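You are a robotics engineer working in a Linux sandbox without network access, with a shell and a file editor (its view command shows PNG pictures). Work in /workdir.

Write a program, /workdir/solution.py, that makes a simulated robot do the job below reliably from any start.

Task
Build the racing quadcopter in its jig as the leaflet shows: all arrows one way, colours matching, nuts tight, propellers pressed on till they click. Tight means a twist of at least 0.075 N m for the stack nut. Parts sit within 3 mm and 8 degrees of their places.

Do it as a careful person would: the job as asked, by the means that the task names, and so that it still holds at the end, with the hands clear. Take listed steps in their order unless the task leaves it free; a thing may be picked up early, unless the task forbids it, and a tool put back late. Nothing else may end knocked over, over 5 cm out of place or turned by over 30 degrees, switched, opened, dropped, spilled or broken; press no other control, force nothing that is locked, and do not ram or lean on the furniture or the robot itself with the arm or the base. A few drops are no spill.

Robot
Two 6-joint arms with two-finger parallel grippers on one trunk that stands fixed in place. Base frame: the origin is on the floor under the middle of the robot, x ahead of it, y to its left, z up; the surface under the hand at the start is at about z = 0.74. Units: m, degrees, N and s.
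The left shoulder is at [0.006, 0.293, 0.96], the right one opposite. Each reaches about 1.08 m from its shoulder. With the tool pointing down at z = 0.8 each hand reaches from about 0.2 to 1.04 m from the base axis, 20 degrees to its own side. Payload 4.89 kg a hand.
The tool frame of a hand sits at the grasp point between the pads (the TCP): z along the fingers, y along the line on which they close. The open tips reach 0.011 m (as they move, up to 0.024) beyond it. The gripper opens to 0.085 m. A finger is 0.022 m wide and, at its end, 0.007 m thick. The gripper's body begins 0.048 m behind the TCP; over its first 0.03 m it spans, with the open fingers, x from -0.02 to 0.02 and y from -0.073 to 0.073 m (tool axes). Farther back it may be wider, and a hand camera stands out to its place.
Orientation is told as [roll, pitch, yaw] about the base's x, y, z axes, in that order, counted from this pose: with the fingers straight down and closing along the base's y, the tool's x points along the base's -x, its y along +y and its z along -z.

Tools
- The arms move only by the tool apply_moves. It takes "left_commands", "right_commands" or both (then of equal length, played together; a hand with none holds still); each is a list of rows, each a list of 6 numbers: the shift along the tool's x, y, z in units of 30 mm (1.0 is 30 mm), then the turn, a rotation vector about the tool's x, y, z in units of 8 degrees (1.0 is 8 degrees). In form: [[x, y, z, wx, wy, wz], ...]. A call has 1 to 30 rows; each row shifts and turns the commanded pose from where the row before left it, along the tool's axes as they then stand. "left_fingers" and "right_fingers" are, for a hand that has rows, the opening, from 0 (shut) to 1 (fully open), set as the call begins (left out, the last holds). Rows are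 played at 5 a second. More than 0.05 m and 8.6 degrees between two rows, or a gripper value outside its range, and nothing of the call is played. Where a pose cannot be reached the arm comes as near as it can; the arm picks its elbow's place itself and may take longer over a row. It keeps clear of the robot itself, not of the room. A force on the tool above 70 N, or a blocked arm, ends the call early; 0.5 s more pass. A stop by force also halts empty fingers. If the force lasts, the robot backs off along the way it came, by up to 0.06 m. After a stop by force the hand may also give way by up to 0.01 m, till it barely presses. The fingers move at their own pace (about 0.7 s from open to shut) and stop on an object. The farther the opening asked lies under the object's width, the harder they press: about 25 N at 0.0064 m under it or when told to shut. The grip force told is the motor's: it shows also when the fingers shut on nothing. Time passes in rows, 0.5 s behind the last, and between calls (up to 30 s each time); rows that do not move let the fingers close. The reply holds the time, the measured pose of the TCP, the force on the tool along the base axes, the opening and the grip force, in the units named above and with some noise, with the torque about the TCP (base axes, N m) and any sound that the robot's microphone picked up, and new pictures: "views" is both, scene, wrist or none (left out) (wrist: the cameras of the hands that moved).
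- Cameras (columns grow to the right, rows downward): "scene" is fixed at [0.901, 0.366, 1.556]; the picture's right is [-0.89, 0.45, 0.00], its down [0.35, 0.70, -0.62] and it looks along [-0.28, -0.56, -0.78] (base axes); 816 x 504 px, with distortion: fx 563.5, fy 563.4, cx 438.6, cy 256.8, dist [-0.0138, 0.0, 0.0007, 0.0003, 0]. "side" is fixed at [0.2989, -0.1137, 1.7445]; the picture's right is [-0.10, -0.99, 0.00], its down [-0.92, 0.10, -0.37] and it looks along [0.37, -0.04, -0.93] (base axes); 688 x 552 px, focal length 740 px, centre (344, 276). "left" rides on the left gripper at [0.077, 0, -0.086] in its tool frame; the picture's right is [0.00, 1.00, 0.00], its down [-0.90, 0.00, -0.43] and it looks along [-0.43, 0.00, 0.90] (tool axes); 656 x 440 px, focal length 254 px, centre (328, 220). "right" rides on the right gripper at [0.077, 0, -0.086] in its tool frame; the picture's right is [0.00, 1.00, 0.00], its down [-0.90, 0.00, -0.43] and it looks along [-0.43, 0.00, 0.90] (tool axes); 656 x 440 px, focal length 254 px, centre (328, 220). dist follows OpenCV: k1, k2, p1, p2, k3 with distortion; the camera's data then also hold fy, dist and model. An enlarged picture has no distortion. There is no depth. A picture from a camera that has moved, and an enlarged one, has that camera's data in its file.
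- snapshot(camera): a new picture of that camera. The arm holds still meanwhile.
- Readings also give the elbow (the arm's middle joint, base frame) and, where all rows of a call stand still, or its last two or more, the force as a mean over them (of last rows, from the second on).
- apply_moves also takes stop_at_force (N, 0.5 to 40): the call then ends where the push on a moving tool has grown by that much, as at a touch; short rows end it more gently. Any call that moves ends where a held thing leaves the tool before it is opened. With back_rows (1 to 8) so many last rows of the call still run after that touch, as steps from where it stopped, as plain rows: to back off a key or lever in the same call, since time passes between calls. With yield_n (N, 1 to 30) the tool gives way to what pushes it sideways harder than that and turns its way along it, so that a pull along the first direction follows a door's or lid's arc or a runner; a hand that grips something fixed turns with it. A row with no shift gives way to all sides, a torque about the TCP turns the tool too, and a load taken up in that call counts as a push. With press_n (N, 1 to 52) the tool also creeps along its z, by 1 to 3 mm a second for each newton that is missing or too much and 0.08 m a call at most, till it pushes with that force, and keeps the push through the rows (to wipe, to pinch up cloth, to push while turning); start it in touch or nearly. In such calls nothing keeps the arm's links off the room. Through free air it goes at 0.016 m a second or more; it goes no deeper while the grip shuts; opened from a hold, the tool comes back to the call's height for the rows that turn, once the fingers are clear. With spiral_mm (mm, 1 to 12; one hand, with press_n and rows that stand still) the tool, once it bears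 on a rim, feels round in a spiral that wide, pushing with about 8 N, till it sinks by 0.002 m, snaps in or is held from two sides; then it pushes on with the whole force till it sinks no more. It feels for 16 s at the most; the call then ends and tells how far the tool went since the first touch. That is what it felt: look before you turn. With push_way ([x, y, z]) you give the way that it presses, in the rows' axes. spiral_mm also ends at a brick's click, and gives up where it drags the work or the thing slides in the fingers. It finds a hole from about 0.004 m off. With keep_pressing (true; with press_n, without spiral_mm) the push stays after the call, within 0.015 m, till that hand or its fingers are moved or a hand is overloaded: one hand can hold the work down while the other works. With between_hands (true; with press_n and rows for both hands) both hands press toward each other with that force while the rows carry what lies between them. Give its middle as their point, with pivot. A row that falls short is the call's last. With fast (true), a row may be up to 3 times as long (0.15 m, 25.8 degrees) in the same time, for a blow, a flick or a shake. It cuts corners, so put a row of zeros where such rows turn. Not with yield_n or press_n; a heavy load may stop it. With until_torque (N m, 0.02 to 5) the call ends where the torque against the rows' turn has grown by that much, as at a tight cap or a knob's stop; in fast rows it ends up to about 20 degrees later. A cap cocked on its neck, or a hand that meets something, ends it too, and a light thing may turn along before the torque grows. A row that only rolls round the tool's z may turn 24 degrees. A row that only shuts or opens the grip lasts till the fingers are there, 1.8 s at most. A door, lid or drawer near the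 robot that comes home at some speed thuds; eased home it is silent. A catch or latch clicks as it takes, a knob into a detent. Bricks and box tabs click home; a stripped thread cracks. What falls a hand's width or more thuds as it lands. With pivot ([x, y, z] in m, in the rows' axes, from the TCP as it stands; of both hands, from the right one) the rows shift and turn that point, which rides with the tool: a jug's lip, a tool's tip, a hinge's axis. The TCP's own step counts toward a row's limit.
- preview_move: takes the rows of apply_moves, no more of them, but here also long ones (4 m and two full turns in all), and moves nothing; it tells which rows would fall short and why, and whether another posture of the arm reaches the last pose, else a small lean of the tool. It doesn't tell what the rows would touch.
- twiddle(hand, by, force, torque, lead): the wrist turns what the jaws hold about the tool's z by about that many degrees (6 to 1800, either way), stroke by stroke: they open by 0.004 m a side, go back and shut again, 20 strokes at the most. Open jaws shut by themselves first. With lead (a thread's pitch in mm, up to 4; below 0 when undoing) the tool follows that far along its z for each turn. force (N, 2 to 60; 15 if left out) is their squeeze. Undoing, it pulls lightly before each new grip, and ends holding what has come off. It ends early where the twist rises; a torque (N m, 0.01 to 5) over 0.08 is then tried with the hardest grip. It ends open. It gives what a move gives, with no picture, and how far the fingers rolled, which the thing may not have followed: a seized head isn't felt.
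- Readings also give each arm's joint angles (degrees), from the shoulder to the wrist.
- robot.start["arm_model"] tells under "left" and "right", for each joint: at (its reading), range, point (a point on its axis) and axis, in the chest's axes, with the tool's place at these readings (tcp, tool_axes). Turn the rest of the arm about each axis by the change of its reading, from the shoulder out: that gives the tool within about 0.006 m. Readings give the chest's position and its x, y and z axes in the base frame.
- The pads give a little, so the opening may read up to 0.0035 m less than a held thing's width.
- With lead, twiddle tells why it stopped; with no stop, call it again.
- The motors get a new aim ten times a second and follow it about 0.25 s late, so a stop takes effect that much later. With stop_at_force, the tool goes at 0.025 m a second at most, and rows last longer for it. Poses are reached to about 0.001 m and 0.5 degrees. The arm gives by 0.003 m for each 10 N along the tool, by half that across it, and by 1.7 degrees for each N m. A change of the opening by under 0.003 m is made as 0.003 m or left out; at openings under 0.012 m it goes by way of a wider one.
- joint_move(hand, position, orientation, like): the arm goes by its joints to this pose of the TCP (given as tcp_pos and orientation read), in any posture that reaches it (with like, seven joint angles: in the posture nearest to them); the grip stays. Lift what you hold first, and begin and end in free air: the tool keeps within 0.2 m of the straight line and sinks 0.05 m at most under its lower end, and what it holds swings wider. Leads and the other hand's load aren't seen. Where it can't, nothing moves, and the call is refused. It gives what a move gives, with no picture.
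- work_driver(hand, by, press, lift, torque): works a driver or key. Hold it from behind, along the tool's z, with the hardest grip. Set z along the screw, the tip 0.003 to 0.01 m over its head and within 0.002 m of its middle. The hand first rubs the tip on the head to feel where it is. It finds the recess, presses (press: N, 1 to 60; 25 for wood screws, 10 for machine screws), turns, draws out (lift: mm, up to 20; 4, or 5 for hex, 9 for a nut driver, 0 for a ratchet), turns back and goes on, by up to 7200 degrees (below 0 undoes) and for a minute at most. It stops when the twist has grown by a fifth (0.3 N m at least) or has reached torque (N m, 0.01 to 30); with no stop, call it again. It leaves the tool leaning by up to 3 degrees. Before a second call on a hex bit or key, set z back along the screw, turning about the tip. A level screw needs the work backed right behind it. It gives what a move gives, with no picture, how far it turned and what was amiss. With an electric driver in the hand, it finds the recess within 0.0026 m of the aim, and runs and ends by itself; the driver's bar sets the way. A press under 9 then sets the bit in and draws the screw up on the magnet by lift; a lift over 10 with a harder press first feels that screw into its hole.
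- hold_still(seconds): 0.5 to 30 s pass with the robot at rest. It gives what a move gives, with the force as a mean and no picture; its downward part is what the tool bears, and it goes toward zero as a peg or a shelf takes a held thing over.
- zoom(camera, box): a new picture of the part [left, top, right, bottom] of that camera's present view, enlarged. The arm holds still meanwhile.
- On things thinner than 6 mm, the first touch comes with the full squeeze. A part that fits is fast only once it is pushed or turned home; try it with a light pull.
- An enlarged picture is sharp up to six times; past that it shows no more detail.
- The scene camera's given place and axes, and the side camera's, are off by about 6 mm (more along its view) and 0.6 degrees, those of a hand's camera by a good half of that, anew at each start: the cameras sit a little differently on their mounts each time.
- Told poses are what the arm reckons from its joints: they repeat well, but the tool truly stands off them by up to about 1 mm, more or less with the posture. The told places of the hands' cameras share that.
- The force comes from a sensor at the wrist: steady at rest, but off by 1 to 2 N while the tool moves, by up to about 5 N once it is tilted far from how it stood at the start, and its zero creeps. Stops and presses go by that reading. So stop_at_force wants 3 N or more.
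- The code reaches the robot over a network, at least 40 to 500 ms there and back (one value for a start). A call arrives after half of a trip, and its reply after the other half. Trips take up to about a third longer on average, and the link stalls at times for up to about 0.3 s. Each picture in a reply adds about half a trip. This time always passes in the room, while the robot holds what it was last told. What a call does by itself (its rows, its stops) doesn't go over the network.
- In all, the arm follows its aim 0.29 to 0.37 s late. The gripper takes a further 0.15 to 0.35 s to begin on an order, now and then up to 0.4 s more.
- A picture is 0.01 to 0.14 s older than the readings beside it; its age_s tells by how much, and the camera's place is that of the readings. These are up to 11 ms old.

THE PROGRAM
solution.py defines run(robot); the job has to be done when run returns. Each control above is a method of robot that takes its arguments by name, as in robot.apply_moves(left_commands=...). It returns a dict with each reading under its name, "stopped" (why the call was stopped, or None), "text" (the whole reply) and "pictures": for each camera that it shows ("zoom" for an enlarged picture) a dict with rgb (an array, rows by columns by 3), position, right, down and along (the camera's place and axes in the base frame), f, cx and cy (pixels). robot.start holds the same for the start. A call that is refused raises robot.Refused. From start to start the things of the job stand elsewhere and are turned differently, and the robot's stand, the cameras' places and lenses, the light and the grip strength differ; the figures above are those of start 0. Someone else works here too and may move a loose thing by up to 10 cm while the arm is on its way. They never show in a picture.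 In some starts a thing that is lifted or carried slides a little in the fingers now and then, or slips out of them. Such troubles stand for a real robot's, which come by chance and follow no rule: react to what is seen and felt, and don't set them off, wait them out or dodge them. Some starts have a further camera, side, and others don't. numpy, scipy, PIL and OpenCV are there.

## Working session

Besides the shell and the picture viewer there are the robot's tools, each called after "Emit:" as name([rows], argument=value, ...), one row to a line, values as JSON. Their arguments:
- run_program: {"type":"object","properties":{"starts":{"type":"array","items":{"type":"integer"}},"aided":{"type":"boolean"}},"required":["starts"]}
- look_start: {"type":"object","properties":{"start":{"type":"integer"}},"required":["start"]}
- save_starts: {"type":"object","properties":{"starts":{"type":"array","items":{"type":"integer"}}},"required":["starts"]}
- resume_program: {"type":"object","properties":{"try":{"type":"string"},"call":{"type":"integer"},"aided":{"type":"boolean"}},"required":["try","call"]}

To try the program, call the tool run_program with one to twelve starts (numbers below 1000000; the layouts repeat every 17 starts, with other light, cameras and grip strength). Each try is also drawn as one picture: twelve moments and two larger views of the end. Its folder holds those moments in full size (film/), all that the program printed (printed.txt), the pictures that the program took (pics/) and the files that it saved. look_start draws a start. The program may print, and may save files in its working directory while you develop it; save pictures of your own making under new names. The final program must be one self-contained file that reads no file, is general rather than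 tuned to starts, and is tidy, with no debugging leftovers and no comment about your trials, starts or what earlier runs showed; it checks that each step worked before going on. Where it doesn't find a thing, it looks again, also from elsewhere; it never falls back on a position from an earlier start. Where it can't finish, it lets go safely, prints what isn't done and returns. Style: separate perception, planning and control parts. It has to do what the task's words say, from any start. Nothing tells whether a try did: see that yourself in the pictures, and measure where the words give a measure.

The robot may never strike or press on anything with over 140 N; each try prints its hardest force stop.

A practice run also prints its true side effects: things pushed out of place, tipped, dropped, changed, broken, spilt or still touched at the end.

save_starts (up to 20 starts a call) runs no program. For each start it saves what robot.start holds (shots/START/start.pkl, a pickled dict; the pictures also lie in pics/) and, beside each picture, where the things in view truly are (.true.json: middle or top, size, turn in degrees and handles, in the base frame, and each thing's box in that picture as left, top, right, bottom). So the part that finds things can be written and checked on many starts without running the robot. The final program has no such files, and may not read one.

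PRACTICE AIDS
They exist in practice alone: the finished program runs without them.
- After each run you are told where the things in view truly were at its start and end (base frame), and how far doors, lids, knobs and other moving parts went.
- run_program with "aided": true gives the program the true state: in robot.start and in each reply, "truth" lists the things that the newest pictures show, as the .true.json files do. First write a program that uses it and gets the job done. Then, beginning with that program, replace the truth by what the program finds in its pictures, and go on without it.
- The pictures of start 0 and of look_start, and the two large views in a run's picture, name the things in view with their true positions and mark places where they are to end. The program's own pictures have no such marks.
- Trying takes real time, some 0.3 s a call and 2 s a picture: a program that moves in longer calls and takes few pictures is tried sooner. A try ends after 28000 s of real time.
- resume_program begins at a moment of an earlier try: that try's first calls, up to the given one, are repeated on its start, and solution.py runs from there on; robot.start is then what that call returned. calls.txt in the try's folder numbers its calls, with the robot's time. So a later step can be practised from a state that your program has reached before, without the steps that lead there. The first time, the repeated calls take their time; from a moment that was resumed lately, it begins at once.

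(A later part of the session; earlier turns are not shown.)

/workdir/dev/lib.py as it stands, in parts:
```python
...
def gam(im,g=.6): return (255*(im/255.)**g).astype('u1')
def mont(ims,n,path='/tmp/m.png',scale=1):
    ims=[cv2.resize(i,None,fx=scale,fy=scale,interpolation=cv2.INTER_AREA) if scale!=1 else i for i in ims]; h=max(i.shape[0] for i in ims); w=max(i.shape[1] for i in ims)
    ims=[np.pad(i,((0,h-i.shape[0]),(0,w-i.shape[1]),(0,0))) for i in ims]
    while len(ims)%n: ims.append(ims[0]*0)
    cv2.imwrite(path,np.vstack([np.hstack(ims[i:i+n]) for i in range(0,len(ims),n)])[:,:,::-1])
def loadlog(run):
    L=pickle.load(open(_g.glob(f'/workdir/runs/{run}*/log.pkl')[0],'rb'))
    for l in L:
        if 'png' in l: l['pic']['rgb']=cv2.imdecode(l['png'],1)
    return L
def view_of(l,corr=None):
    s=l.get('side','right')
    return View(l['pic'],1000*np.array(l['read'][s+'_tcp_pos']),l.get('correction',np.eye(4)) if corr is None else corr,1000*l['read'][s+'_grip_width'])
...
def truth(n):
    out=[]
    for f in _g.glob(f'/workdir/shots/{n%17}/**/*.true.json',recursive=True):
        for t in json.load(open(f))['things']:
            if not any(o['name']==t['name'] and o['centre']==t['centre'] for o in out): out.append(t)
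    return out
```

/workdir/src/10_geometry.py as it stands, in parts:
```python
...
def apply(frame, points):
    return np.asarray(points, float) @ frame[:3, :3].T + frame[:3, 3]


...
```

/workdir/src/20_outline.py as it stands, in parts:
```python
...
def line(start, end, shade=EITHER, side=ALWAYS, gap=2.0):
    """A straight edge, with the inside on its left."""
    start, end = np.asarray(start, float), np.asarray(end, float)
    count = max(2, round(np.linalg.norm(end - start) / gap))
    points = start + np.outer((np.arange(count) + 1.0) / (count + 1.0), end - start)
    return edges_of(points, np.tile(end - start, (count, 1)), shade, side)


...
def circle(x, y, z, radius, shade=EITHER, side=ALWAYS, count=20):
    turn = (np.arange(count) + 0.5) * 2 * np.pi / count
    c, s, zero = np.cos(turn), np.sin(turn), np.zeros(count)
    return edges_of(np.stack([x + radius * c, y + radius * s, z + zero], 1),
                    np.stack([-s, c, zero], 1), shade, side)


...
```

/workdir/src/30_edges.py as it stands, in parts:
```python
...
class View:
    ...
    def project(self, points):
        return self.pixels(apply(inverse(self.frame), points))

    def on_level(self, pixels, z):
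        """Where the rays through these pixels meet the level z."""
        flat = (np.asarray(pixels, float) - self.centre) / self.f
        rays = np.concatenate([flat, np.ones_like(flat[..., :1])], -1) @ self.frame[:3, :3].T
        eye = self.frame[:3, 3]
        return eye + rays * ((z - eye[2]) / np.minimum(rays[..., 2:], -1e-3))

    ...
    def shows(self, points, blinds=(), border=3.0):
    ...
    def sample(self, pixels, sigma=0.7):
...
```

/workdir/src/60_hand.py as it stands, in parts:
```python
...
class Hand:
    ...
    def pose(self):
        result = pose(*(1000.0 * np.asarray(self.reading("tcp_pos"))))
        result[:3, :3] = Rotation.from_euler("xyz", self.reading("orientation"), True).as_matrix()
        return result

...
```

Emit:
run_program(starts=[1,2,3,4,5,6,7,8,9,10,11,12])

```text
start 1: the program ran to its end; ended at 89 s after 49 calls; force stops 0; side effects: none; picture: runs/016_start1/film.png
truly, at the start (base frame, m): bottom plate middle [0.884, -0.107, 0.766], turned -96.0 degrees; motor arm middle [0.564, 0.095, 0.755], turned -77.0 degrees; spacer sleeve middle [0.659, 0.242, 0.746], turned 144.0 degrees; motor arm middle [0.849, 0.163, 0.755], turned -174.0 degrees; spacer sleeve middle [0.634, -0.007, 0.746], turned -85.0 degrees; motor arm middle [0.935, 0.064, 0.755], turned -64.0 degrees; spacer sleeve middle [0.701, 0.027, 0.746], turned -37.0 degrees; motor arm middle [0.802, -0.022, 0.755], turned -70.0 degrees; spacer sleeve middle [0.639, -0.037, 0.746], turned 121.0 degrees; speed controller middle [0.878, -0.219, 0.744], turned -103.0 degrees; flight controller middle [0.573, -0.286, 0.746], turned -39.0 degrees; top plate middle [0.786, -0.434, 0.747], turned 79.0 degrees; push-on propeller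 middle [0.81, -0.322, 0.746], turned -59.0 degrees; stack nut middle [0.565, -0.142, 0.746], turned -52.0 degrees; push-on propeller middle [0.495, -0.429, 0.746], turned -172.0 degrees; stack nut middle [0.693, -0.32, 0.746], turned -59.0 degrees
truly, at the end (base frame, m): bottom plate middle [0.884, -0.107, 0.766], turned -96.0 degrees; motor arm middle [0.564, 0.095, 0.755], turned -77.0 degrees; spacer sleeve middle [0.659, 0.242, 0.746], turned 144.0 degrees; motor arm middle [0.849, 0.163, 0.755], turned -174.0 degrees; spacer sleeve middle [0.634, -0.007, 0.746], turned -85.0 degrees; motor arm middle [0.935, 0.064, 0.755], turned -64.0 degrees; spacer sleeve middle [0.701, 0.027, 0.746], turned -37.0 degrees; motor arm middle [0.802, -0.022, 0.755], turned -70.0 degrees; spacer sleeve middle [0.639, -0.037, 0.746], turned 121.0 degrees; speed controller middle [0.878, -0.219, 0.744], turned -103.0 degrees; flight controller middle [0.573, -0.286, 0.746], turned -39.0 degrees; top plate middle [0.786, -0.434, 0.747], turned 79.0 degrees; push-on propeller middle [0.81, -0.322, 0.746], turned -59.0 degrees; stack nut middle [0.565, -0.142, 0.746], turned -52.0 degrees; push-on propeller middle [0.495, -0.429, 0.746], turned -172.0 degrees; stack nut middle [0.693, -0.32, 0.746], turned -59.0 degrees
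[ 702. -187.  755.]
touch 765.1536265924949 [-0.2 -0.2 -0.1]
real 83

start 2: the program ran to its end; ended at 84 s after 49 calls; force stops 0; side effects: none; picture: runs/016_start2/film.png
truly, at the start (base frame, m): bottom plate middle [0.847, -0.11, 0.766], turned -101.0 degrees; motor arm middle [0.569, -0.057, 0.755], turned -103.0 degrees; spacer sleeve middle [0.807, -0.011, 0.746], turned -11.0 degrees; motor arm middle [0.685, 0.094, 0.755], turned 35.0 degrees; spacer sleeve middle [0.53, 0.052, 0.746], turned -74.0 degrees; motor arm middle [1.009, 0.049, 0.755], turned 136.0 degrees; spacer sleeve middle [0.486, -0.018, 0.746], turned -140.0 degrees; motor arm middle [0.841, 0.114, 0.755], turned 89.0 degrees; spacer sleeve middle [0.736, -0.062, 0.746], turned 164.0 degrees; speed controller middle [0.81, -0.236, 0.744], turned -122.0 degrees; flight controller middle [0.777, -0.335, 0.746], turned -75.0 degrees; top plate middle [0.629, -0.314, 0.747], turned 17.0 degrees; push-on propeller middle [0.796, -0.476, 0.746], turned -176.0 degrees; stack nut middle [0.381, -0.303, 0.746], turned 122.0 degrees; push-on propeller middle [0.471, -0.296, 0.746], turned -130.0 degrees; stack nut middle [0.579, -0.458, 0.746], turned 176.0 degrees
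truly, at the end (base frame, m): bottom plate middle [0.847, -0.11, 0.766], turned -101.0 degrees; motor arm middle [0.569, -0.057, 0.755], turned -103.0 degrees; spacer sleeve middle [0.807, -0.011, 0.746], turned -11.0 degrees; motor arm middle [0.685, 0.094, 0.755], turned 35.0 degrees; spacer sleeve middle [0.53, 0.052, 0.746], turned -74.0 degrees; motor arm middle [1.009, 0.049, 0.755], turned 136.0 degrees; spacer sleeve middle [0.486, -0.018, 0.746], turned -140.0 degrees; motor arm middle [0.841, 0.114, 0.755], turned 89.0 degrees; spacer sleeve middle [0.736, -0.062, 0.746], turned 164.0 degrees; speed controller middle [0.81, -0.236, 0.744], turned -122.0 degrees; flight controller middle [0.777, -0.335, 0.746], turned -75.0 degrees; top plate middle [0.629, -0.314, 0.747], turned 17.0 degrees; push-on propeller middle [0.796, -0.476, 0.746], turned -176.0 degrees; stack nut middle [0.381, -0.303, 0.746], turned 122.0 degrees; push-on propeller middle [0.471, -0.296, 0.746], turned -130.0 degrees; stack nut middle [0.579, -0.458, 0.746], turned 176.0 degrees
[ 667. -191.  755.]
touch 767.0222367919683 [-0.4 -0.3  0.7]
real 81

start 3: the program ran to its end; ended at 90 s after 49 calls; force stops 0; side effects: none; picture: runs/016_start3/film.png
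truly, at the start (base frame, m): bottom plate middle [0.623, 0.028, 0.766], turned -83.0 degrees; motor arm middle [0.558, 0.289, 0.755], turned -124.0 degrees; spacer sleeve middle [0.52, -0.137, 0.746], turned 152.0 degrees; motor arm middle [0.715, 0.027, 0.755], turned -93.0 degrees; spacer sleeve middle [0.719, 0.189, 0.746], turned -95.0 degrees; motor arm middle [1.003, 0.085, 0.755], turned -179.0 degrees; spacer sleeve middle [0.808, -0.115, 0.746], turned 179.0 degrees; motor arm middle [0.796, 0.07, 0.755], turned 92.0 degrees; spacer sleeve middle [0.553, -0.058, 0.746], turned -105.0 degrees; speed controller middle [0.79, -0.212, 0.744], turned -99.0 degrees; flight controller middle [0.685, -0.336, 0.746], turned -162.0 degrees; top plate middle [0.78, -0.38, 0.747], turned -91.0 degrees; push-on propeller middle [0.363, -0.294, 0.746], turned -159.0 degrees; stack nut middle [0.467, -0.144, 0.746], turned 67.0 degrees; push-on propeller middle [0.752, -0.545, 0.746], turned -131.0 degrees; stack nut middle [0.75, -0.32, 0.746], turned -169.0 degrees
truly, at the end (base frame, m): bottom plate middle [0.623, 0.028, 0.766], turned -83.0 degrees; motor arm middle [0.558, 0.289, 0.755], turned -124.0 degrees; spacer sleeve middle [0.52, -0.137, 0.746], turned 152.0 degrees; motor arm middle [0.715, 0.027, 0.755], turned -93.0 degrees; spacer sleeve middle [0.719, 0.189, 0.746], turned -95.0 degrees; motor arm middle [1.003, 0.085, 0.755], turned -179.0 degrees; spacer sleeve middle [0.808, -0.115, 0.746], turned 179.0 degrees; motor arm middle [0.796, 0.07, 0.755], turned 92.0 degrees; spacer sleeve middle [0.553, -0.058, 0.746], turned -105.0 degrees; speed controller middle [0.79, -0.212, 0.744], turned -99.0 degrees; flight controller middle [0.685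, -0.336, 0.746], turned -162.0 degrees; top plate middle [0.78, -0.38, 0.747], turned -91.0 degrees; push-on propeller middle [0.363, -0.294, 0.746], turned -159.0 degrees; stack nut middle [0.467, -0.144, 0.746], turned 67.0 degrees; push-on propeller middle [0.752, -0.545, 0.746], turned -131.0 degrees; stack nut middle [0.75, -0.32, 0.746], turned -169.0 degrees
[ 673. -186.  755.]
touch 767.3084171583354 [0.  0.3 0.6]
real 86

start 4: the program ran to its end; ended at 98 s after 49 calls; force stops 0; side effects: none; picture: runs/016_start4/film.png
truly, at the start (base frame, m): bottom plate middle [0.812, -0.058, 0.766], turned -89.0 degrees; motor arm middle [0.893, 0.092, 0.755], turned 144.0 degrees; spacer sleeve middle [0.798, -0.226, 0.746], turned 19.0 degrees; motor arm middle [0.604, 0.072, 0.755], turned 91.0 degrees; spacer sleeve middle [0.697, 0.095, 0.746], turned 160.0 degrees; motor arm middle [0.441, 0.036, 0.755], turned 111.0 degrees; spacer sleeve middle [0.757, -0.257, 0.746], turned 15.0 degrees; motor arm middle [0.787, 0.113, 0.755], turned 76.0 degrees; spacer sleeve middle [0.684, 0.233, 0.746], turned -80.0 degrees; speed controller middle [0.774, -0.585, 0.744], turned 116.0 degrees; flight controller middle [0.685, -0.376, 0.746], turned -83.0 degrees; top plate middle [0.783, -0.339, 0.747], turned -107.0 degrees; push-on propeller middle [0.638, -0.297, 0.746], turned 74.0 degrees; stack nut middle [0.737, -0.013, 0.746], turned -19.0 degrees; push-on propeller middle [0.45, -0.166, 0.746], turned -12.0 degrees; stack nut middle [0.766, -0.225, 0.746], turned -167.0 degrees
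truly, at the end (base frame, m): bottom plate middle [0.812, -0.058, 0.766], turned -89.0 degrees; motor arm middle [0.893, 0.092, 0.755], turned 144.0 degrees; spacer sleeve middle [0.798, -0.226, 0.746], turned 19.0 degrees; motor arm middle [0.604, 0.072, 0.755], turned 91.0 degrees; spacer sleeve middle [0.697, 0.095, 0.746], turned 160.0 degrees; motor arm middle [0.441, 0.036, 0.755], turned 111.0 degrees; spacer sleeve middle [0.757, -0.257, 0.746], turned 15.0 degrees; motor arm middle [0.787, 0.113, 0.755], turned 76.0 degrees; spacer sleeve middle [0.684, 0.233, 0.746], turned -80.0 degrees; speed controller middle [0.774, -0.585, 0.744], turned 116.0 degrees; flight controller middle [0.685, -0.376, 0.746], turned -83.0 degrees; top plate middle [0.783, -0.339, 0.747], turned -107.0 degrees; push-on propeller middle [0.638, -0.297, 0.746], turned 74.0 degrees; stack nut middle [0.737, -0.013, 0.746], turned -19.0 degrees; push-on propeller middle [0.45, -0.166, 0.746], turned -12.0 degrees; stack nut middle [0.766, -0.225, 0.746], turned -167.0 degrees
[ 670. -181.  755.]
touch 768.0400507614446 [0.3 0.2 0.5]
real 91

start 5: the program ran to its end; ended at 87 s after 49 calls; force stops 0; side effects: none; picture: runs/016_start5/film.png
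truly, at the start (base frame, m): bottom plate middle [0.882, -0.218, 0.766], turned -109.0 degrees; motor arm middle [0.745, 0.101, 0.755], turned 11.0 degrees; spacer sleeve middle [0.789, -0.029, 0.746], turned -163.0 degrees; motor arm middle [0.518, -0.078, 0.755], turned 173.0 degrees; spacer sleeve middle [0.522, -0.353, 0.746], turned 123.0 degrees; motor arm middle [0.929, -0.044, 0.755], turned -48.0 degrees; spacer sleeve middle [0.588, -0.262, 0.746], turned 91.0 degrees; motor arm middle [0.691, -0.111, 0.755], turned 162.0 degrees; spacer sleeve middle [0.595, -0.146, 0.746], turned -133.0 degrees; speed controller middle [0.88, -0.333, 0.744], turned -114.0 degrees; flight controller middle [0.824, -0.442, 0.746], turned -95.0 degrees; top plate middle [0.547, -0.44, 0.747], turned -17.0 degrees; push-on propeller middle [0.633, -0.584, 0.746], turned -3.0 degrees; stack nut middle [0.554, -0.246, 0.746], turned 171.0 degrees; push-on propeller middle [0.485, -0.59, 0.746], turned 31.0 degrees; stack nut middle [0.711, -0.392, 0.746], turned 139.0 degrees
truly, at the end (base frame, m): bottom plate middle [0.882, -0.218, 0.766], turned -109.0 degrees; motor arm middle [0.745, 0.101, 0.755], turned 11.0 degrees; spacer sleeve middle [0.789, -0.029, 0.746], turned -163.0 degrees; motor arm middle [0.518, -0.078, 0.755], turned 173.0 degrees; spacer sleeve middle [0.522, -0.353, 0.746], turned 123.0 degrees; motor arm middle [0.929, -0.044, 0.755], turned -48.0 degrees; spacer sleeve middle [0.588, -0.262, 0.746], turned 91.0 degrees; motor arm middle [0.691, -0.111, 0.755], turned 162.0 degrees; spacer sleeve middle [0.595, -0.146, 0.746], turned -133.0 degrees; speed controller middle [0.88, -0.333, 0.744], turned -114.0 degrees; flight controller middle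 [0.824, -0.442, 0.746], turned -95.0 degrees; top plate middle [0.547, -0.44, 0.747], turned -17.0 degrees; push-on propeller middle [0.633, -0.584, 0.746], turned -3.0 degrees; stack nut middle [0.554, -0.246, 0.746], turned 171.0 degrees; push-on propeller middle [0.485, -0.59, 0.746], turned 31.0 degrees; stack nut middle [0.711, -0.392, 0.746], turned 139.0 degrees
[ 714. -271.  755.]
touch 765.8536265924948 [ 0.9 -0.4  0.1]
real 81

start 6: the program ran to its end; ended at 95 s after 49 calls; force stops 0; side effects: none; picture: runs/016_start6/film.png
truly, at the start (base frame, m): bottom plate middle [0.822, -0.196, 0.766], turned -97.0 degrees; motor arm middle [0.497, 0.218, 0.755], turned 51.0 degrees; spacer sleeve middle [0.605, 0.115, 0.746], turned 170.0 degrees; motor arm middle [0.718, 0.1, 0.755], turned 78.0 degrees; spacer sleeve middle [0.957, 0.043, 0.746], turned 178.0 degrees; motor arm middle [0.896, 0.174, 0.755], turned -44.0 degrees; spacer sleeve middle [0.545, -0.032, 0.746], turned 163.0 degrees; motor arm middle [0.79, 0.137, 0.755], turned 81.0 degrees; spacer sleeve middle [0.555, 0.07, 0.746], turned -35.0 degrees; speed controller middle [0.684, -0.388, 0.744], turned 157.0 degrees; flight controller middle [0.638, -0.038, 0.746], turned -116.0 degrees; top plate middle [0.512, -0.566, 0.747], turned 14.0 degrees; push-on propeller middle [0.547, -0.324, 0.746], turned 172.0 degrees; stack nut middle [0.483, -0.111, 0.746], turned -53.0 degrees; push-on propeller middle [0.464, -0.447, 0.746], turned -110.0 degrees; stack nut middle [0.49, -0.067, 0.746], turned -125.0 degrees
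truly, at the end (base frame, m): bottom plate middle [0.822, -0.196, 0.766], turned -97.0 degrees; motor arm middle [0.497, 0.218, 0.755], turned 51.0 degrees; spacer sleeve middle [0.605, 0.115, 0.746], turned 170.0 degrees; motor arm middle [0.718, 0.1, 0.755], turned 78.0 degrees; spacer sleeve middle [0.957, 0.043, 0.746], turned 178.0 degrees; motor arm middle [0.896, 0.174, 0.755], turned -44.0 degrees; spacer sleeve middle [0.545, -0.032, 0.746], turned 163.0 degrees; motor arm middle [0.79, 0.137, 0.755], turned 81.0 degrees; spacer sleeve middle [0.555, 0.07, 0.746], turned -35.0 degrees; speed controller middle [0.684, -0.388, 0.744], turned 157.0 degrees; flight controller middle [0.638, -0.038, 0.746], turned -116.0 degrees; top plate middle [0.512, -0.566, 0.747], turned 14.0 degrees; push-on propeller middle [0.547, -0.324, 0.746], turned 172.0 degrees; stack nut middle [0.483, -0.111, 0.746], turned -53.0 degrees; push-on propeller middle [0.464, -0.447, 0.746], turned -110.0 degrees; stack nut middle [0.49, -0.067, 0.746], turned -125.0 degrees
[ 668. -171.  755.]
touch 765.3222367919684 [ 0.1  0.4 -0.1]
real 84

start 7: the program ran to its end; ended at 85 s after 49 calls; force stops 0; side effects: none; picture: runs/016_start7/film.png
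truly, at the start (base frame, m): bottom plate middle [0.878, -0.094, 0.766], turned -99.0 degrees; motor arm middle [0.6, 0.07, 0.755], turned 83.0 degrees; spacer sleeve middle [0.489, -0.202, 0.746], turned -167.0 degrees; motor arm middle [0.792, 0.035, 0.755], turned 75.0 degrees; spacer sleeve middle [0.548, -0.173, 0.746], turned -29.0 degrees; motor arm middle [0.701, 0.159, 0.755], turned -7.0 degrees; spacer sleeve middle [0.51, -0.093, 0.746], turned 59.0 degrees; motor arm middle [0.966, 0.027, 0.755], turned 173.0 degrees; spacer sleeve middle [0.846, -0.272, 0.746], turned -8.0 degrees; speed controller middle [0.746, -0.078, 0.744], turned 164.0 degrees; flight controller middle [0.815, -0.375, 0.746], turned -138.0 degrees; top plate middle [0.806, -0.467, 0.747], turned -179.0 degrees; push-on propeller middle [0.545, -0.634, 0.746], turned 37.0 degrees; stack nut middle [0.722, -0.377, 0.746], turned 146.0 degrees; push-on propeller middle [0.528, -0.415, 0.746], turned 72.0 degrees; stack nut middle [0.622, -0.125, 0.746], turned 48.0 degrees
truly, at the end (base frame, m): bottom plate middle [0.878, -0.094, 0.766], turned -99.0 degrees; motor arm middle [0.6, 0.07, 0.755], turned 83.0 degrees; spacer sleeve middle [0.489, -0.202, 0.746], turned -167.0 degrees; motor arm middle [0.792, 0.035, 0.755], turned 75.0 degrees; spacer sleeve middle [0.548, -0.173, 0.746], turned -29.0 degrees; motor arm middle [0.701, 0.159, 0.755], turned -7.0 degrees; spacer sleeve middle [0.51, -0.093, 0.746], turned 59.0 degrees; motor arm middle [0.966, 0.027, 0.755], turned 173.0 degrees; spacer sleeve middle [0.846, -0.272, 0.746], turned -8.0 degrees; speed controller middle [0.746, -0.078, 0.744], turned 164.0 degrees; flight controller middle [0.815, -0.375,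 0.746], turned -138.0 degrees; top plate middle [0.806, -0.467, 0.747], turned -179.0 degrees; push-on propeller middle [0.545, -0.634, 0.746], turned 37.0 degrees; stack nut middle [0.722, -0.377, 0.746], turned 146.0 degrees; push-on propeller middle [0.528, -0.415, 0.746], turned 72.0 degrees; stack nut middle [0.622, -0.125, 0.746], turned 48.0 degrees
[ 715. -228.  755.]
touch 764.5996150375743 [-1.7  0.6 -0.7]
real 95

start 8: the program ran to its end; ended at 101 s after 49 calls; force stops 0; side effects: none; picture: runs/016_start8/film.png
truly, at the start (base frame, m): bottom plate middle [0.82, -0.171, 0.766], turned -93.0 degrees; motor arm middle [0.492, -0.098, 0.755], turned 155.0 degrees; spacer sleeve middle [0.643, -0.035, 0.746], turned -51.0 degrees; motor arm middle [0.677, 0.178, 0.755], turned -30.0 degrees; spacer sleeve middle [0.69, 0.082, 0.746], turned -5.0 degrees; motor arm middle [0.901, 0.158, 0.755], turned -43.0 degrees; spacer sleeve middle [0.754, 0.053, 0.746], turned -145.0 degrees; motor arm middle [0.929, 0.015, 0.755], turned 6.0 degrees; spacer sleeve middle [0.629, -0.002, 0.746], turned -177.0 degrees; speed controller middle [0.745, -0.039, 0.744], turned 98.0 degrees; flight controller middle [0.777, -0.317, 0.746], turned 103.0 degrees; top plate middle [0.718, -0.397, 0.747], turned -88.0 degrees; push-on propeller middle [0.479, -0.304, 0.746], turned -69.0 degrees; stack nut middle [0.599, -0.055, 0.746], turned 61.0 degrees; push-on propeller middle [0.474, -0.398, 0.746], turned -54.0 degrees; stack nut middle [0.803, -0.526, 0.746], turned 178.0 degrees
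truly, at the end (base frame, m): bottom plate middle [0.82, -0.171, 0.766], turned -93.0 degrees; motor arm middle [0.492, -0.098, 0.755], turned 155.0 degrees; spacer sleeve middle [0.643, -0.035, 0.746], turned -51.0 degrees; motor arm middle [0.677, 0.178, 0.755], turned -30.0 degrees; spacer sleeve middle [0.69, 0.082, 0.746], turned -5.0 degrees; motor arm middle [0.901, 0.158, 0.755], turned -43.0 degrees; spacer sleeve middle [0.754, 0.053, 0.746], turned -145.0 degrees; motor arm middle [0.929, 0.015, 0.755], turned 6.0 degrees; spacer sleeve middle [0.629, -0.002, 0.746], turned -177.0 degrees; speed controller middle [0.745, -0.039, 0.744], turned 98.0 degrees; flight controller middle [0.777, -0.317, 0.746], turned 103.0 degrees; top plate middle [0.718, -0.397, 0.747], turned -88.0 degrees; push-on propeller middle [0.479, -0.304, 0.746], turned -69.0 degrees; stack nut middle [0.599, -0.055, 0.746], turned 61.0 degrees; push-on propeller middle [0.474, -0.398, 0.746], turned -54.0 degrees; stack nut middle [0.803, -0.526, 0.746], turned 178.0 degrees
[ 679. -187.  755.]
touch 761.7400507614446 [-0.5 -0.3  0.3]
real 105

start 9: the program ran to its end; ended at 86 s after 49 calls; force stops 0; side effects: none; picture: runs/016_start9/film.png
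truly, at the start (base frame, m): bottom plate middle [0.818, -0.223, 0.766], turned -92.0 degrees; motor arm middle [0.565, 0.004, 0.755], turned -79.0 degrees; spacer sleeve middle [0.509, -0.249, 0.746], turned 32.0 degrees; motor arm middle [0.68, 0.047, 0.755], turned 177.0 degrees; spacer sleeve middle [0.798, 0.042, 0.746], turned -54.0 degrees; motor arm middle [0.874, 0.043, 0.755], turned -58.0 degrees; spacer sleeve middle [0.786, -0.113, 0.746], turned -14.0 degrees; motor arm middle [0.676, -0.1, 0.755], turned 111.0 degrees; spacer sleeve middle [0.632, 0.095, 0.746], turned 145.0 degrees; speed controller middle [0.944, -0.07, 0.744], turned -89.0 degrees; flight controller middle [0.678, -0.441, 0.746], turned 109.0 degrees; top plate middle [0.773, -0.483, 0.747], turned 17.0 degrees; push-on propeller middle [0.506, -0.614, 0.746], turned -43.0 degrees; stack nut middle [0.48, -0.363, 0.746], turned 85.0 degrees; push-on propeller middle [0.479, -0.469, 0.746], turned -22.0 degrees; stack nut middle [0.634, -0.512, 0.746], turned -35.0 degrees
truly, at the end (base frame, m): bottom plate middle [0.818, -0.223, 0.766], turned -92.0 degrees; motor arm middle [0.565, 0.004, 0.755], turned -79.0 degrees; spacer sleeve middle [0.509, -0.249, 0.746], turned 32.0 degrees; motor arm middle [0.68, 0.047, 0.755], turned 177.0 degrees; spacer sleeve middle [0.798, 0.042, 0.746], turned -54.0 degrees; motor arm middle [0.874, 0.043, 0.755], turned -58.0 degrees; spacer sleeve middle [0.786, -0.113, 0.746], turned -14.0 degrees; motor arm middle [0.676, -0.1, 0.755], turned 111.0 degrees; spacer sleeve middle [0.632, 0.095, 0.746], turned 145.0 degrees; speed controller middle [0.944, -0.07, 0.744], turned -89.0 degrees; flight controller middle [0.678, -0.441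, 0.746], turned 109.0 degrees; top plate middle [0.773, -0.483, 0.747], turned 17.0 degrees; push-on propeller middle [0.506, -0.614, 0.746], turned -43.0 degrees; stack nut middle [0.48, -0.363, 0.746], turned 85.0 degrees; push-on propeller middle [0.479, -0.469, 0.746], turned -22.0 degrees; stack nut middle [0.634, -0.512, 0.746], turned -35.0 degrees
[ 669. -270.  755.]
touch 766.0996150375744 [-0.2  0.   0.2]
real 95

start 10: the program ran to its end; ended at 91 s after 49 calls; force stops 0; side effects: none; picture: runs/016_start10/film.png
truly, at the start (base frame, m): bottom plate middle [0.89, -0.124, 0.766], turned -91.0 degrees; motor arm middle [0.645, 0.001, 0.755], turned -85.0 degrees; spacer sleeve middle [0.589, -0.203, 0.746], turned -154.0 degrees; motor arm middle [0.771, -0.002, 0.755], turned 128.0 degrees; spacer sleeve middle [0.747, -0.348, 0.746], turned -150.0 degrees; motor arm middle [0.887, 0.025, 0.755], turned 73.0 degrees; spacer sleeve middle [0.969, -0.049, 0.746], turned 1.0 degrees; motor arm middle [0.854, 0.151, 0.755], turned 179.0 degrees; spacer sleeve middle [0.694, 0.091, 0.746], turned -54.0 degrees; speed controller middle [0.615, -0.351, 0.744], turned 163.0 degrees; flight controller middle [0.847, -0.31, 0.746], turned -117.0 degrees; top plate middle [0.833, -0.599, 0.747], turned 115.0 degrees; push-on propeller middle [0.423, -0.38, 0.746], turned -154.0 degrees; stack nut middle [0.853, -0.48, 0.746], turned -45.0 degrees; push-on propeller middle [0.449, -0.521, 0.746], turned 38.0 degrees; stack nut middle [0.753, -0.44, 0.746], turned 73.0 degrees
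truly, at the end (base frame, m): bottom plate middle [0.89, -0.124, 0.766], turned -91.0 degrees; motor arm middle [0.645, 0.001, 0.755], turned -85.0 degrees; spacer sleeve middle [0.589, -0.203, 0.746], turned -154.0 degrees; motor arm middle [0.771, -0.002, 0.755], turned 128.0 degrees; spacer sleeve middle [0.747, -0.348, 0.746], turned -150.0 degrees; motor arm middle [0.887, 0.025, 0.755], turned 73.0 degrees; spacer sleeve middle [0.969, -0.049, 0.746], turned 1.0 degrees; motor arm middle [0.854, 0.151, 0.755], turned 179.0 degrees; spacer sleeve middle [0.694, 0.091, 0.746], turned -54.0 degrees; speed controller middle [0.615, -0.351, 0.744], turned 163.0 degrees; flight controller middle [0.847, -0.31, 0.746], turned -117.0 degrees; top plate middle [0.833, -0.599, 0.747], turned 115.0 degrees; push-on propeller middle [0.423, -0.38, 0.746], turned -154.0 degrees; stack nut middle [0.853, -0.48, 0.746], turned -45.0 degrees; push-on propeller middle [0.449, -0.521, 0.746], turned 38.0 degrees; stack nut middle [0.753, -0.44, 0.746], turned 73.0 degrees
[ 713. -229.  755.]
touch 762.2536265924948 [1.2 0.4 0.4]
real 89

start 11: the program ran to its end; ended at 101 s after 49 calls; force stops 0; side effects: none; picture: runs/016_start11/film.png
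truly, at the start (base frame, m): bottom plate middle [0.897, -0.18, 0.766], turned -96.0 degrees; motor arm middle [0.582, 0.019, 0.755], turned 54.0 degrees; spacer sleeve middle [0.669, 0.05, 0.746], turned -114.0 degrees; motor arm middle [0.781, 0.013, 0.755], turned 174.0 degrees; spacer sleeve middle [0.746, -0.091, 0.746], turned 87.0 degrees; motor arm middle [0.931, -0.007, 0.755], turned 176.0 degrees; spacer sleeve middle [0.767, -0.412, 0.746], turned 178.0 degrees; motor arm middle [0.953, 0.107, 0.755], turned 171.0 degrees; spacer sleeve middle [0.628, -0.153, 0.746], turned -67.0 degrees; speed controller middle [0.848, -0.319, 0.744], turned -101.0 degrees; flight controller middle [0.854, -0.425, 0.746], turned -106.0 degrees; top plate middle [0.882, -0.631, 0.747], turned -168.0 degrees; push-on propeller middle [0.551, -0.304, 0.746], turned 98.0 degrees; stack nut middle [0.576, -0.521, 0.746], turned 122.0 degrees; push-on propeller middle [0.456, -0.378, 0.746], turned 105.0 degrees; stack nut middle [0.588, -0.575, 0.746], turned -35.0 degrees
truly, at the end (base frame, m): bottom plate middle [0.897, -0.18, 0.766], turned -96.0 degrees; motor arm middle [0.582, 0.019, 0.755], turned 54.0 degrees; spacer sleeve middle [0.669, 0.05, 0.746], turned -114.0 degrees; motor arm middle [0.781, 0.013, 0.755], turned 174.0 degrees; spacer sleeve middle [0.746, -0.091, 0.746], turned 87.0 degrees; motor arm middle [0.931, -0.007, 0.755], turned 176.0 degrees; spacer sleeve middle [0.767, -0.412, 0.746], turned 178.0 degrees; motor arm middle [0.953, 0.107, 0.755], turned 171.0 degrees; spacer sleeve middle [0.628, -0.153, 0.746], turned -67.0 degrees; speed controller middle [0.848, -0.319, 0.744], turned -101.0 degrees; flight controller middle [0.854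, -0.425, 0.746], turned -106.0 degrees; top plate middle [0.882, -0.631, 0.747], turned -168.0 degrees; push-on propeller middle [0.551, -0.304, 0.746], turned 98.0 degrees; stack nut middle [0.576, -0.521, 0.746], turned 122.0 degrees; push-on propeller middle [0.456, -0.378, 0.746], turned 105.0 degrees; stack nut middle [0.588, -0.575, 0.746], turned -35.0 degrees
[ 712. -271.  755.]
touch 767.6400507614446 [ 0.8 -0.3  0.9]
real 106

start 12: the program ran to its end; ended at 103 s after 49 calls; force stops 0; side effects: none; picture: runs/016_start12/film.png
truly, at the start (base frame, m): bottom plate middle [0.907, -0.101, 0.766], turned -111.0 degrees; motor arm middle [0.8, 0.094, 0.755], turned -119.0 degrees; spacer sleeve middle [0.704, 0.011, 0.746], turned 5.0 degrees; motor arm middle [0.462, -0.015, 0.755], turned -143.0 degrees; spacer sleeve middle [0.603, -0.323, 0.746], turned -37.0 degrees; motor arm middle [0.983, 0.057, 0.755], turned 135.0 degrees; spacer sleeve middle [0.895, 0.189, 0.746], turned 68.0 degrees; motor arm middle [0.586, 0.234, 0.755], turned -45.0 degrees; spacer sleeve middle [0.548, -0.098, 0.746], turned 64.0 degrees; speed controller middle [0.788, -0.037, 0.744], turned 149.0 degrees; flight controller middle [0.713, -0.352, 0.746], turned -56.0 degrees; top plate middle [0.809, -0.511, 0.747], turned -172.0 degrees; push-on propeller middle [0.427, -0.373, 0.746], turned -8.0 degrees; stack nut middle [0.521, -0.214, 0.746], turned -122.0 degrees; push-on propeller middle [0.517, -0.368, 0.746], turned -163.0 degrees; stack nut middle [0.673, -0.542, 0.746], turned -48.0 degrees
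truly, at the end (base frame, m): bottom plate middle [0.907, -0.101, 0.766], turned -111.0 degrees; motor arm middle [0.8, 0.094, 0.755], turned -119.0 degrees; spacer sleeve middle [0.704, 0.011, 0.746], turned 5.0 degrees; motor arm middle [0.462, -0.015, 0.755], turned -143.0 degrees; spacer sleeve middle [0.603, -0.323, 0.746], turned -37.0 degrees; motor arm middle [0.983, 0.057, 0.755], turned 135.0 degrees; spacer sleeve middle [0.895, 0.189, 0.746], turned 68.0 degrees; motor arm middle [0.586, 0.234, 0.755], turned -45.0 degrees; spacer sleeve middle [0.548, -0.098, 0.746], turned 64.0 degrees; speed controller middle [0.788, -0.037, 0.744], turned 149.0 degrees; flight controller middle [0.713, -0.352, 0.746], turned -56.0 degrees; top plate middle [0.809, -0.511, 0.747], turned -172.0 degrees; push-on propeller middle [0.427, -0.373, 0.746], turned -8.0 degrees; stack nut middle [0.521, -0.214, 0.746], turned -122.0 degrees; push-on propeller middle [0.517, -0.368, 0.746], turned -163.0 degrees; stack nut middle [0.673, -0.542, 0.746], turned -48.0 degrees
[ 713. -188.  755.]
touch 761.9996150375744 [-0.4  0.4  0.1]
real 95
```

```bash
ls /workdir/runs
```

```text
002_start0
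003_start0
004_start0
005_start0
006_start0
007_start0
008_start0
009_start0
010_start0
011_start0
012_start0
013_start0
014_start0
015_start0
016_start1
016_start10
016_start11
016_start12
016_start2
016_start3
016_start4
016_start5
016_start6
016_start7
016_start8
016_start9
```

```bash
cd /workdir; for s in 1 8 4; do grep -A1 stop_at runs/016_start$s/trace.txt | cut -c1-220; done; python3 - <<'EOF'
exec(open('/workdir/dev/lib.py').read())
L=loadlog('016_start3')
mont([gam(L[i]['pic']['rgb'],.8) for i in (13,3,2,12,4,1,11,5,0)],3,scale=.75)
print([l['pic']['f'] for l in L])
EOF
```

```text
  #30 t=52.7 apply r 7 {'stop_at_force': 4} p=[702.0, -187.6, 787.6] o=[-0.2, -0.1, -100.1] F=[0.0, 0.0, -0.5] w=40.0 g=0.1 stopped in row 4 (right hand): the force on the tool changed by as much as was asked; the comman
  #31 t=53.8 hold_ r 0 {'seconds': 0.5} p=[702.0, -187.6, 787.9] o=[-0.1, -0.1, -100.1] F=[-0.2, -0.2, -0.1] w=40.0 g=0.0
  #30 t=58.5 apply r 7 {'stop_at_force': 4} p=[679.4, -187.4, 784.5] o=[-0.2, 0.0, -100.1] F=[-0.3, -0.1, 0.6] w=39.9 g=0.1 stopped in row 5 (right hand): the force on the tool changed by as much as was asked; the comman
  #31 t=59.9 hold_ r 0 {'seconds': 0.5} p=[679.4, -187.4, 784.5] o=[-0.2, 0.0, -100.1] F=[-0.5, -0.3, 0.3] w=39.9 g=0.1
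  #30 t=55.6 apply r 7 {'stop_at_force': 4} p=[671.0, -182.0, 790.5] o=[0.4, 0.1, -100.1] F=[-0.3, 0.4, 0.8] w=39.9 g=0.2 stopped in row 3 (right hand): the force on the tool changed by as much as was asked; the commande
  #31 t=56.9 hold_ r 0 {'seconds': 0.5} p=[670.2, -181.4, 790.8] o=[0.3, 0.1, -100.1] F=[0.3, 0.2, 0.5] w=39.9 g=0.0
[529.8, 531.3, 532.0, 543.4, 528.6, 529.3, 395.3, 447.3, 454.1, 465.2, 399.3, 531.0, 530.6, 551.5, 486.9, 460.9, 428.6, 446.6, 425.0]
```

View /tmp/m.png

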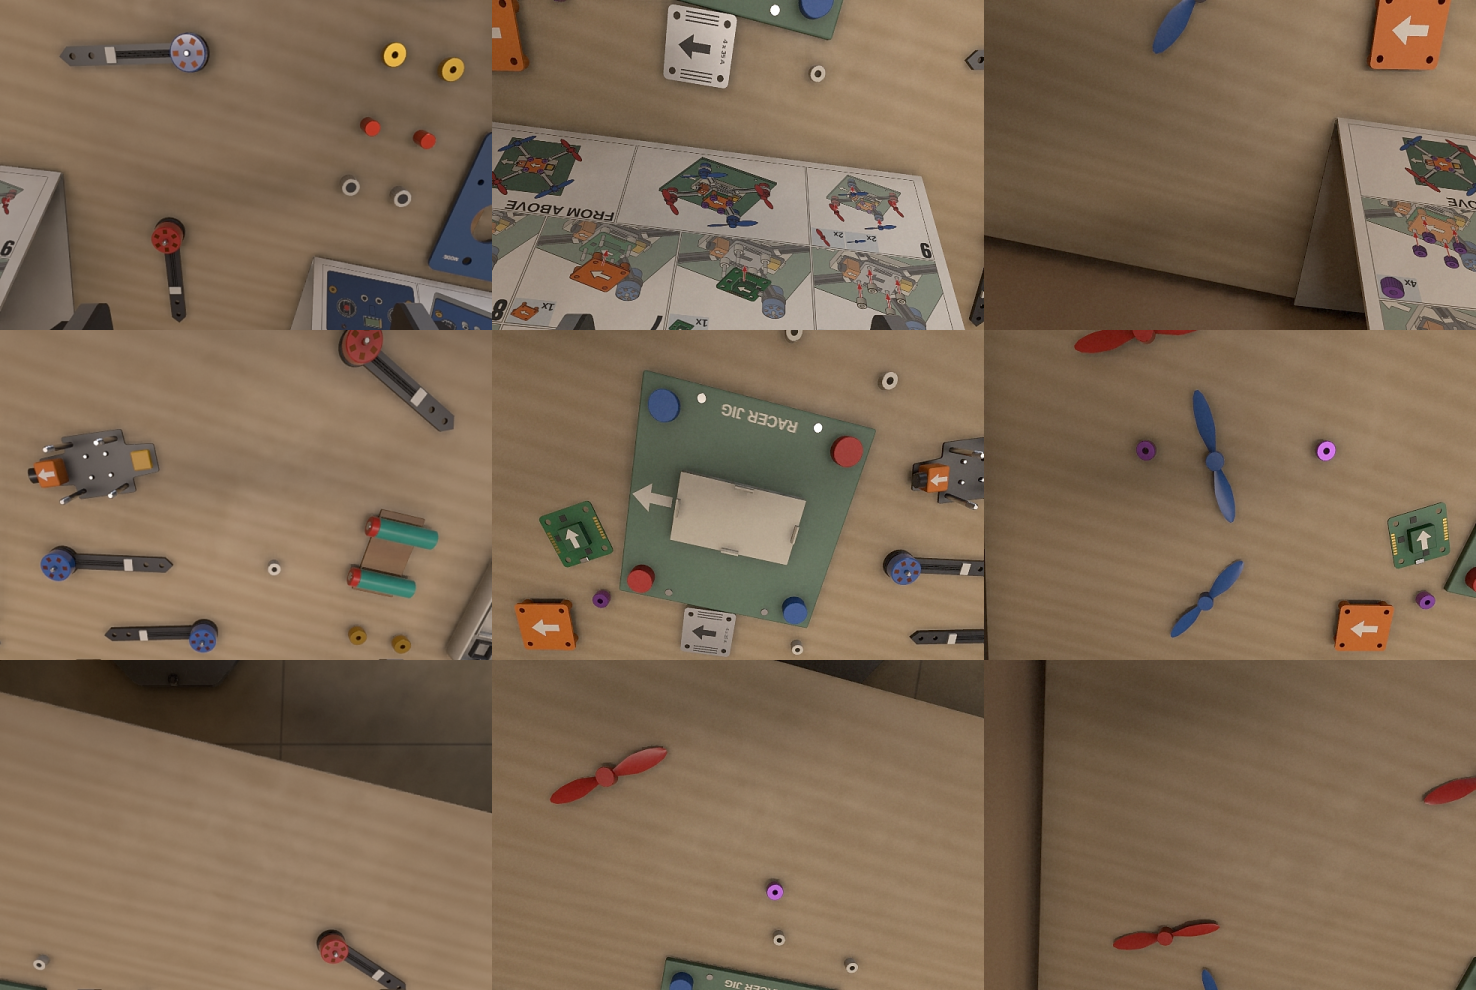

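```bash
cd /workdir; cat > /tmp/mos.py <<'EOF'
exec(open('/workdir/dev/lib.py').read())
def mosaic(views,res=2.):
    X,Y=np.meshgrid(np.arange(250,1130,res),np.arange(420,-820,-res)); P=np.stack([X,Y,X*0+740],-1)
    out=np.zeros(X.shape+(3,),'f4'); best=np.full(X.shape,1e9)
    for v in views:
        d=np.linalg.norm(v.project(P)-[328,220],axis=-1); d[~v.shows(P)]=1e9
        m=d<best; best[m]=d[m]; out[m]=v.sample(v.project(P))[m]
    return out.astype('u1')
ims=[]
for s in map(int,sys.argv[1:]):
    L=loadlog(f'016_start{s}/../016_start{s}') if 0 else pickle.load(open(f'/workdir/runs/016_start{s}/log.pkl','rb'))
    for l in L: l['pic']['rgb']=cv2.imdecode(l['png'],1)
    im=gam(mosaic([view_of(L[i]) for i in (0,1,2,3,4,5,11,12,13)]),.7)
    for x in range(300,1130,100): cv2.line(im,((x-250)//2,0),((x-250)//2,6),(255,255,0))
    for y in range(-800,420,100): cv2.line(im,(0,(420-y)//2),(6 if y else 14,(420-y)//2),(255,255,0))
    cv2.putText(im,str(s),(10,25),0,.7,(255,255,0),2); ims.append(im)
mont(ims,4,scale=.85)
EOF
python3 /tmp/mos.py 1 2 5 7 9 10 11 12
```

```text
(no output)
```

View /tmp/m.png

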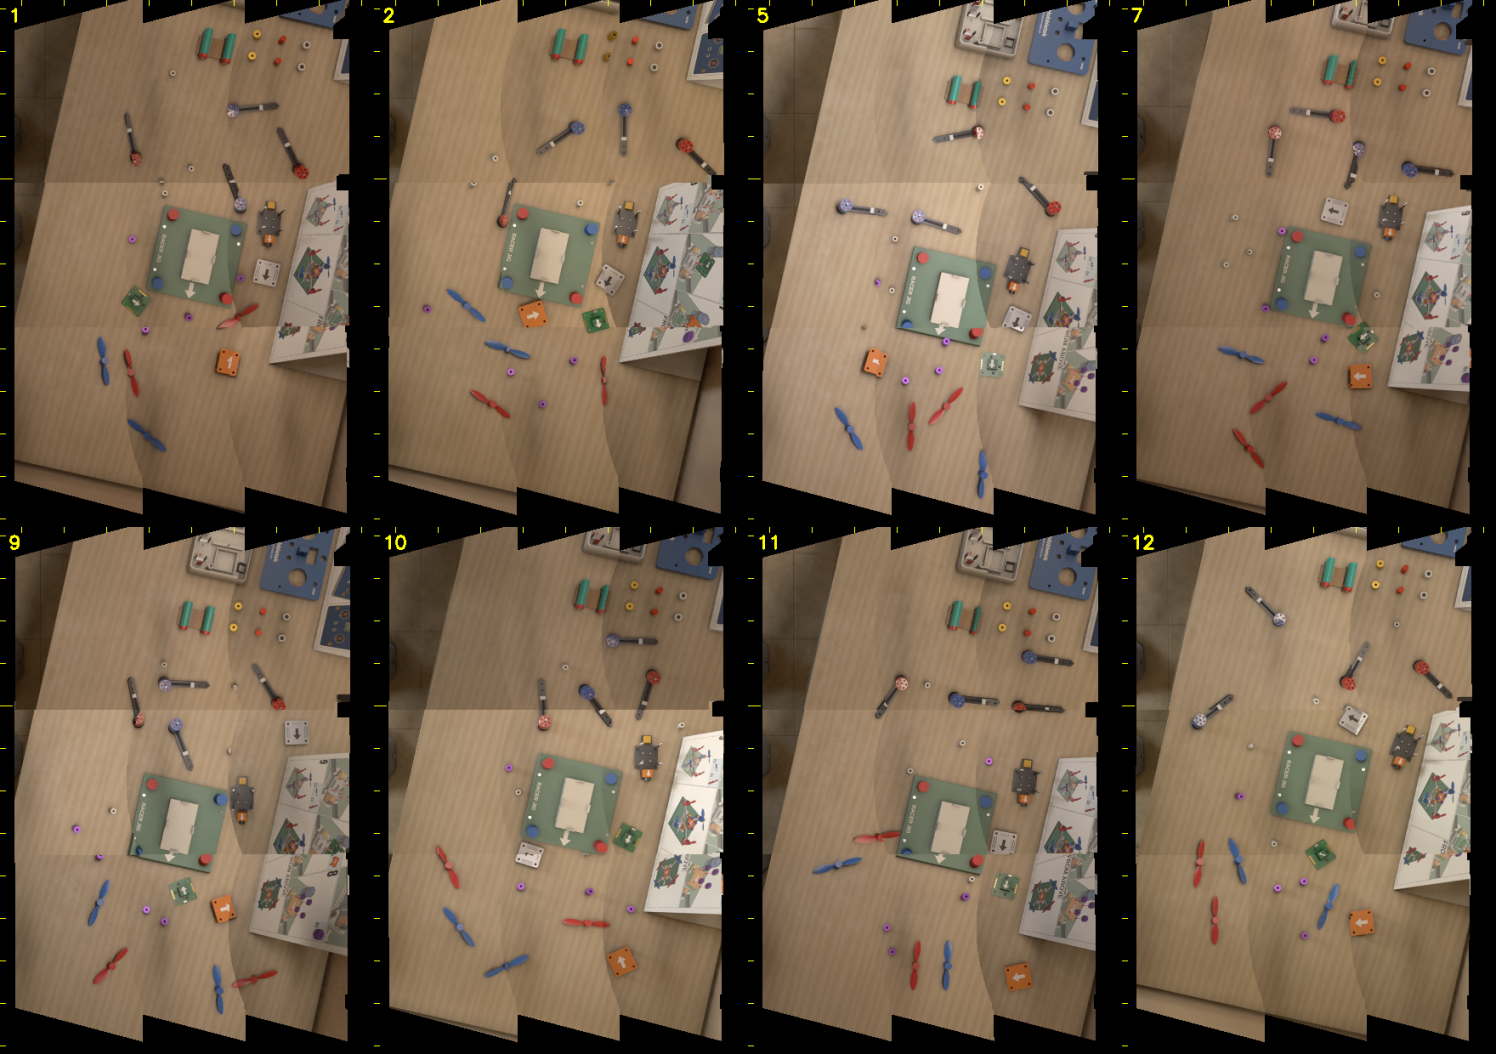

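```bash
cd /workdir
sed -i "s#L=pickle.load(open(_g.glob(f'/workdir/runs/{run}\*/log.pkl')\[0\],'rb'))#L=pickle.load(open((_g.glob(f'/workdir/runs/{run}/log.pkl')+_g.glob(f'/workdir/runs/{run}*/log.pkl'))[0],'rb'))#" dev/lib.py
python3 - <<'EOF'
exec(open('/workdir/dev/lib.py').read())
im=np.full((900,1000,3),255,'u1')
def px(a,b): return int(560+a*330),int(600-b*330)
for g in np.arange(-1.5,1.6,.25):
    cv2.line(im,px(g,-2),px(g,2),(220,220,220) if g else (0,0,0)); cv2.line(im,px(-2,g),px(2,g),(220,220,220) if g else (0,0,0))
rng=np.random.default_rng(0)
for s in range(1,13):
    L=loadlog(f'016_start{s}'); V=[view_of(L[i]) for i in (0,1,2,3,4,5,11,12,13)]
    Ts=[np.median(v.rgb.reshape(-1,3),0) for v in V]
    print(s,[np.log((T[[0,2]]+6)/(T[1]+6)).round(2).tolist()+[int(T[1])] for T in (Ts[0],Ts[1],Ts[5],Ts[6],Ts[7])])
    for vi,v in enumerate(V):
        T=np.median(np.vstack([V[j].rgb.reshape(-1,3)[::7] for j in ((0,1,5) if vi<6 else (6,7))]),0); t=np.log((T[[0,2]]+6)/(T[1]+6))
        def plot(P,col=None):
            P=P[v.shows(P)]
            if not len(P): return
            c=v.sample(v.project(P)); ab=np.log((c[:,[0,2]]+6)/(c[:,1:2]+6))-t
            for (a,b),cc in zip(ab,c): cv2.circle(im,px(a,b),1,col or tuple(int(x) for x in gam(cc*np.array([150,150,150])/T*np.array([1.35,1,.68]).clip(0,255)).clip(0,255)),-1)
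        if vi in(0,1,5,6): plot(v.on_level(rng.uniform([0,0],[656,400],(60,2)),740),(200,160,90))
        for th in truth(s):
            c=1000*np.array(th['centre']); c[2]=th['foot_top_z'][1]*1000; n=th['name']
            if not v.shows(c[None])[0]: continue
            r={'motor arm':8,'bottom plate':0,'spacer sleeve':7,'stack nut':7,'push-on propeller':6}.get(n,18)
            if n=='motor arm':
                F=pose(*c[:2],740,th['yaw']); plot(apply(F,np.c_[rng.uniform(-8,8,(12,2))+[47,0],np.full(12,23)]),(255,120,120)); plot(apply(F,np.c_[rng.uniform(-3,3,(6,2))*[10,1]-[10,0],np.full(6,5)]),(0,0,0))
            elif r: plot(c+np.c_[rng.uniform(-r,r,(25,2)),np.zeros(25)],{'spacer sleeve':(0,200,200),'stack nut':(160,0,200),'push-on propeller':(255,0,0),'top plate':(255,140,0),'flight controller':(0,160,0),'speed controller':(120,120,120)}[n])
        if vi==4: plot(v.on_level(rng.uniform([260,130],[400,330],(80,2)),740),(120,200,120))
mont([im],1)
EOF
```

```text
1 [[0.3, -0.35, 71], [0.31, -0.35, 71], [0.29, -0.35, 82], [0.31, -0.38, 66], [0.28, -0.36, 76]]
2 [[0.28, -0.39, 78], [0.28, -0.37, 82], [0.26, -0.36, 97], [0.28, -0.4, 98], [0.27, -0.39, 90]]
3 [[0.24, -0.3, 80], [0.23, -0.29, 89], [0.23, -0.29, 93], [0.23, -0.27, 99], [0.22, -0.25, 102]]
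4 [[0.27, -0.37, 90], [0.27, -0.36, 91], [0.27, -0.36, 90], [0.3, -0.39, 108], [0.29, -0.38, 111]]
5 [[0.24, -0.26, 109], [0.22, -0.26, 107], [0.21, -0.26, 128], [0.21, -0.29, 81], [0.2, -0.26, 123]]
6 [[0.24, -0.33, 97], [0.23, -0.32, 95], [0.23, -0.33, 100], [0.29, -0.36, 99], [0.28, -0.36, 106]]
7 [[0.28, -0.35, 68], [0.28, -0.35, 69], [0.27, -0.34, 78], [0.24, -0.32, 77], [0.29, -0.33, 91]]
8 [[0.28, -0.32, 89], [0.29, -0.32, 97], [0.29, -0.3, 112], [0.29, -0.33, 109], [0.28, -0.31, 107]]
9 [[0.24, -0.3, 87], [0.22, -0.3, 94], [0.23, -0.29, 113], [0.27, -0.34, 85], [0.26, -0.3, 93]]
10 [[0.25, -0.35, 93], [0.24, -0.32, 99], [0.24, -0.34, 106], [0.26, -0.37, 59], [0.25, -0.33, 79]]
11 [[0.25, -0.34, 78], [0.24, -0.31, 89], [0.25, -0.31, 92], [0.21, -0.33, 62], [0.24, -0.32, 88]]
12 [[0.25, -0.39, 84], [0.24, -0.38, 86], [0.24, -0.37, 92], [0.23, -0.31, 92], [0.22, -0.31, 110]]
```

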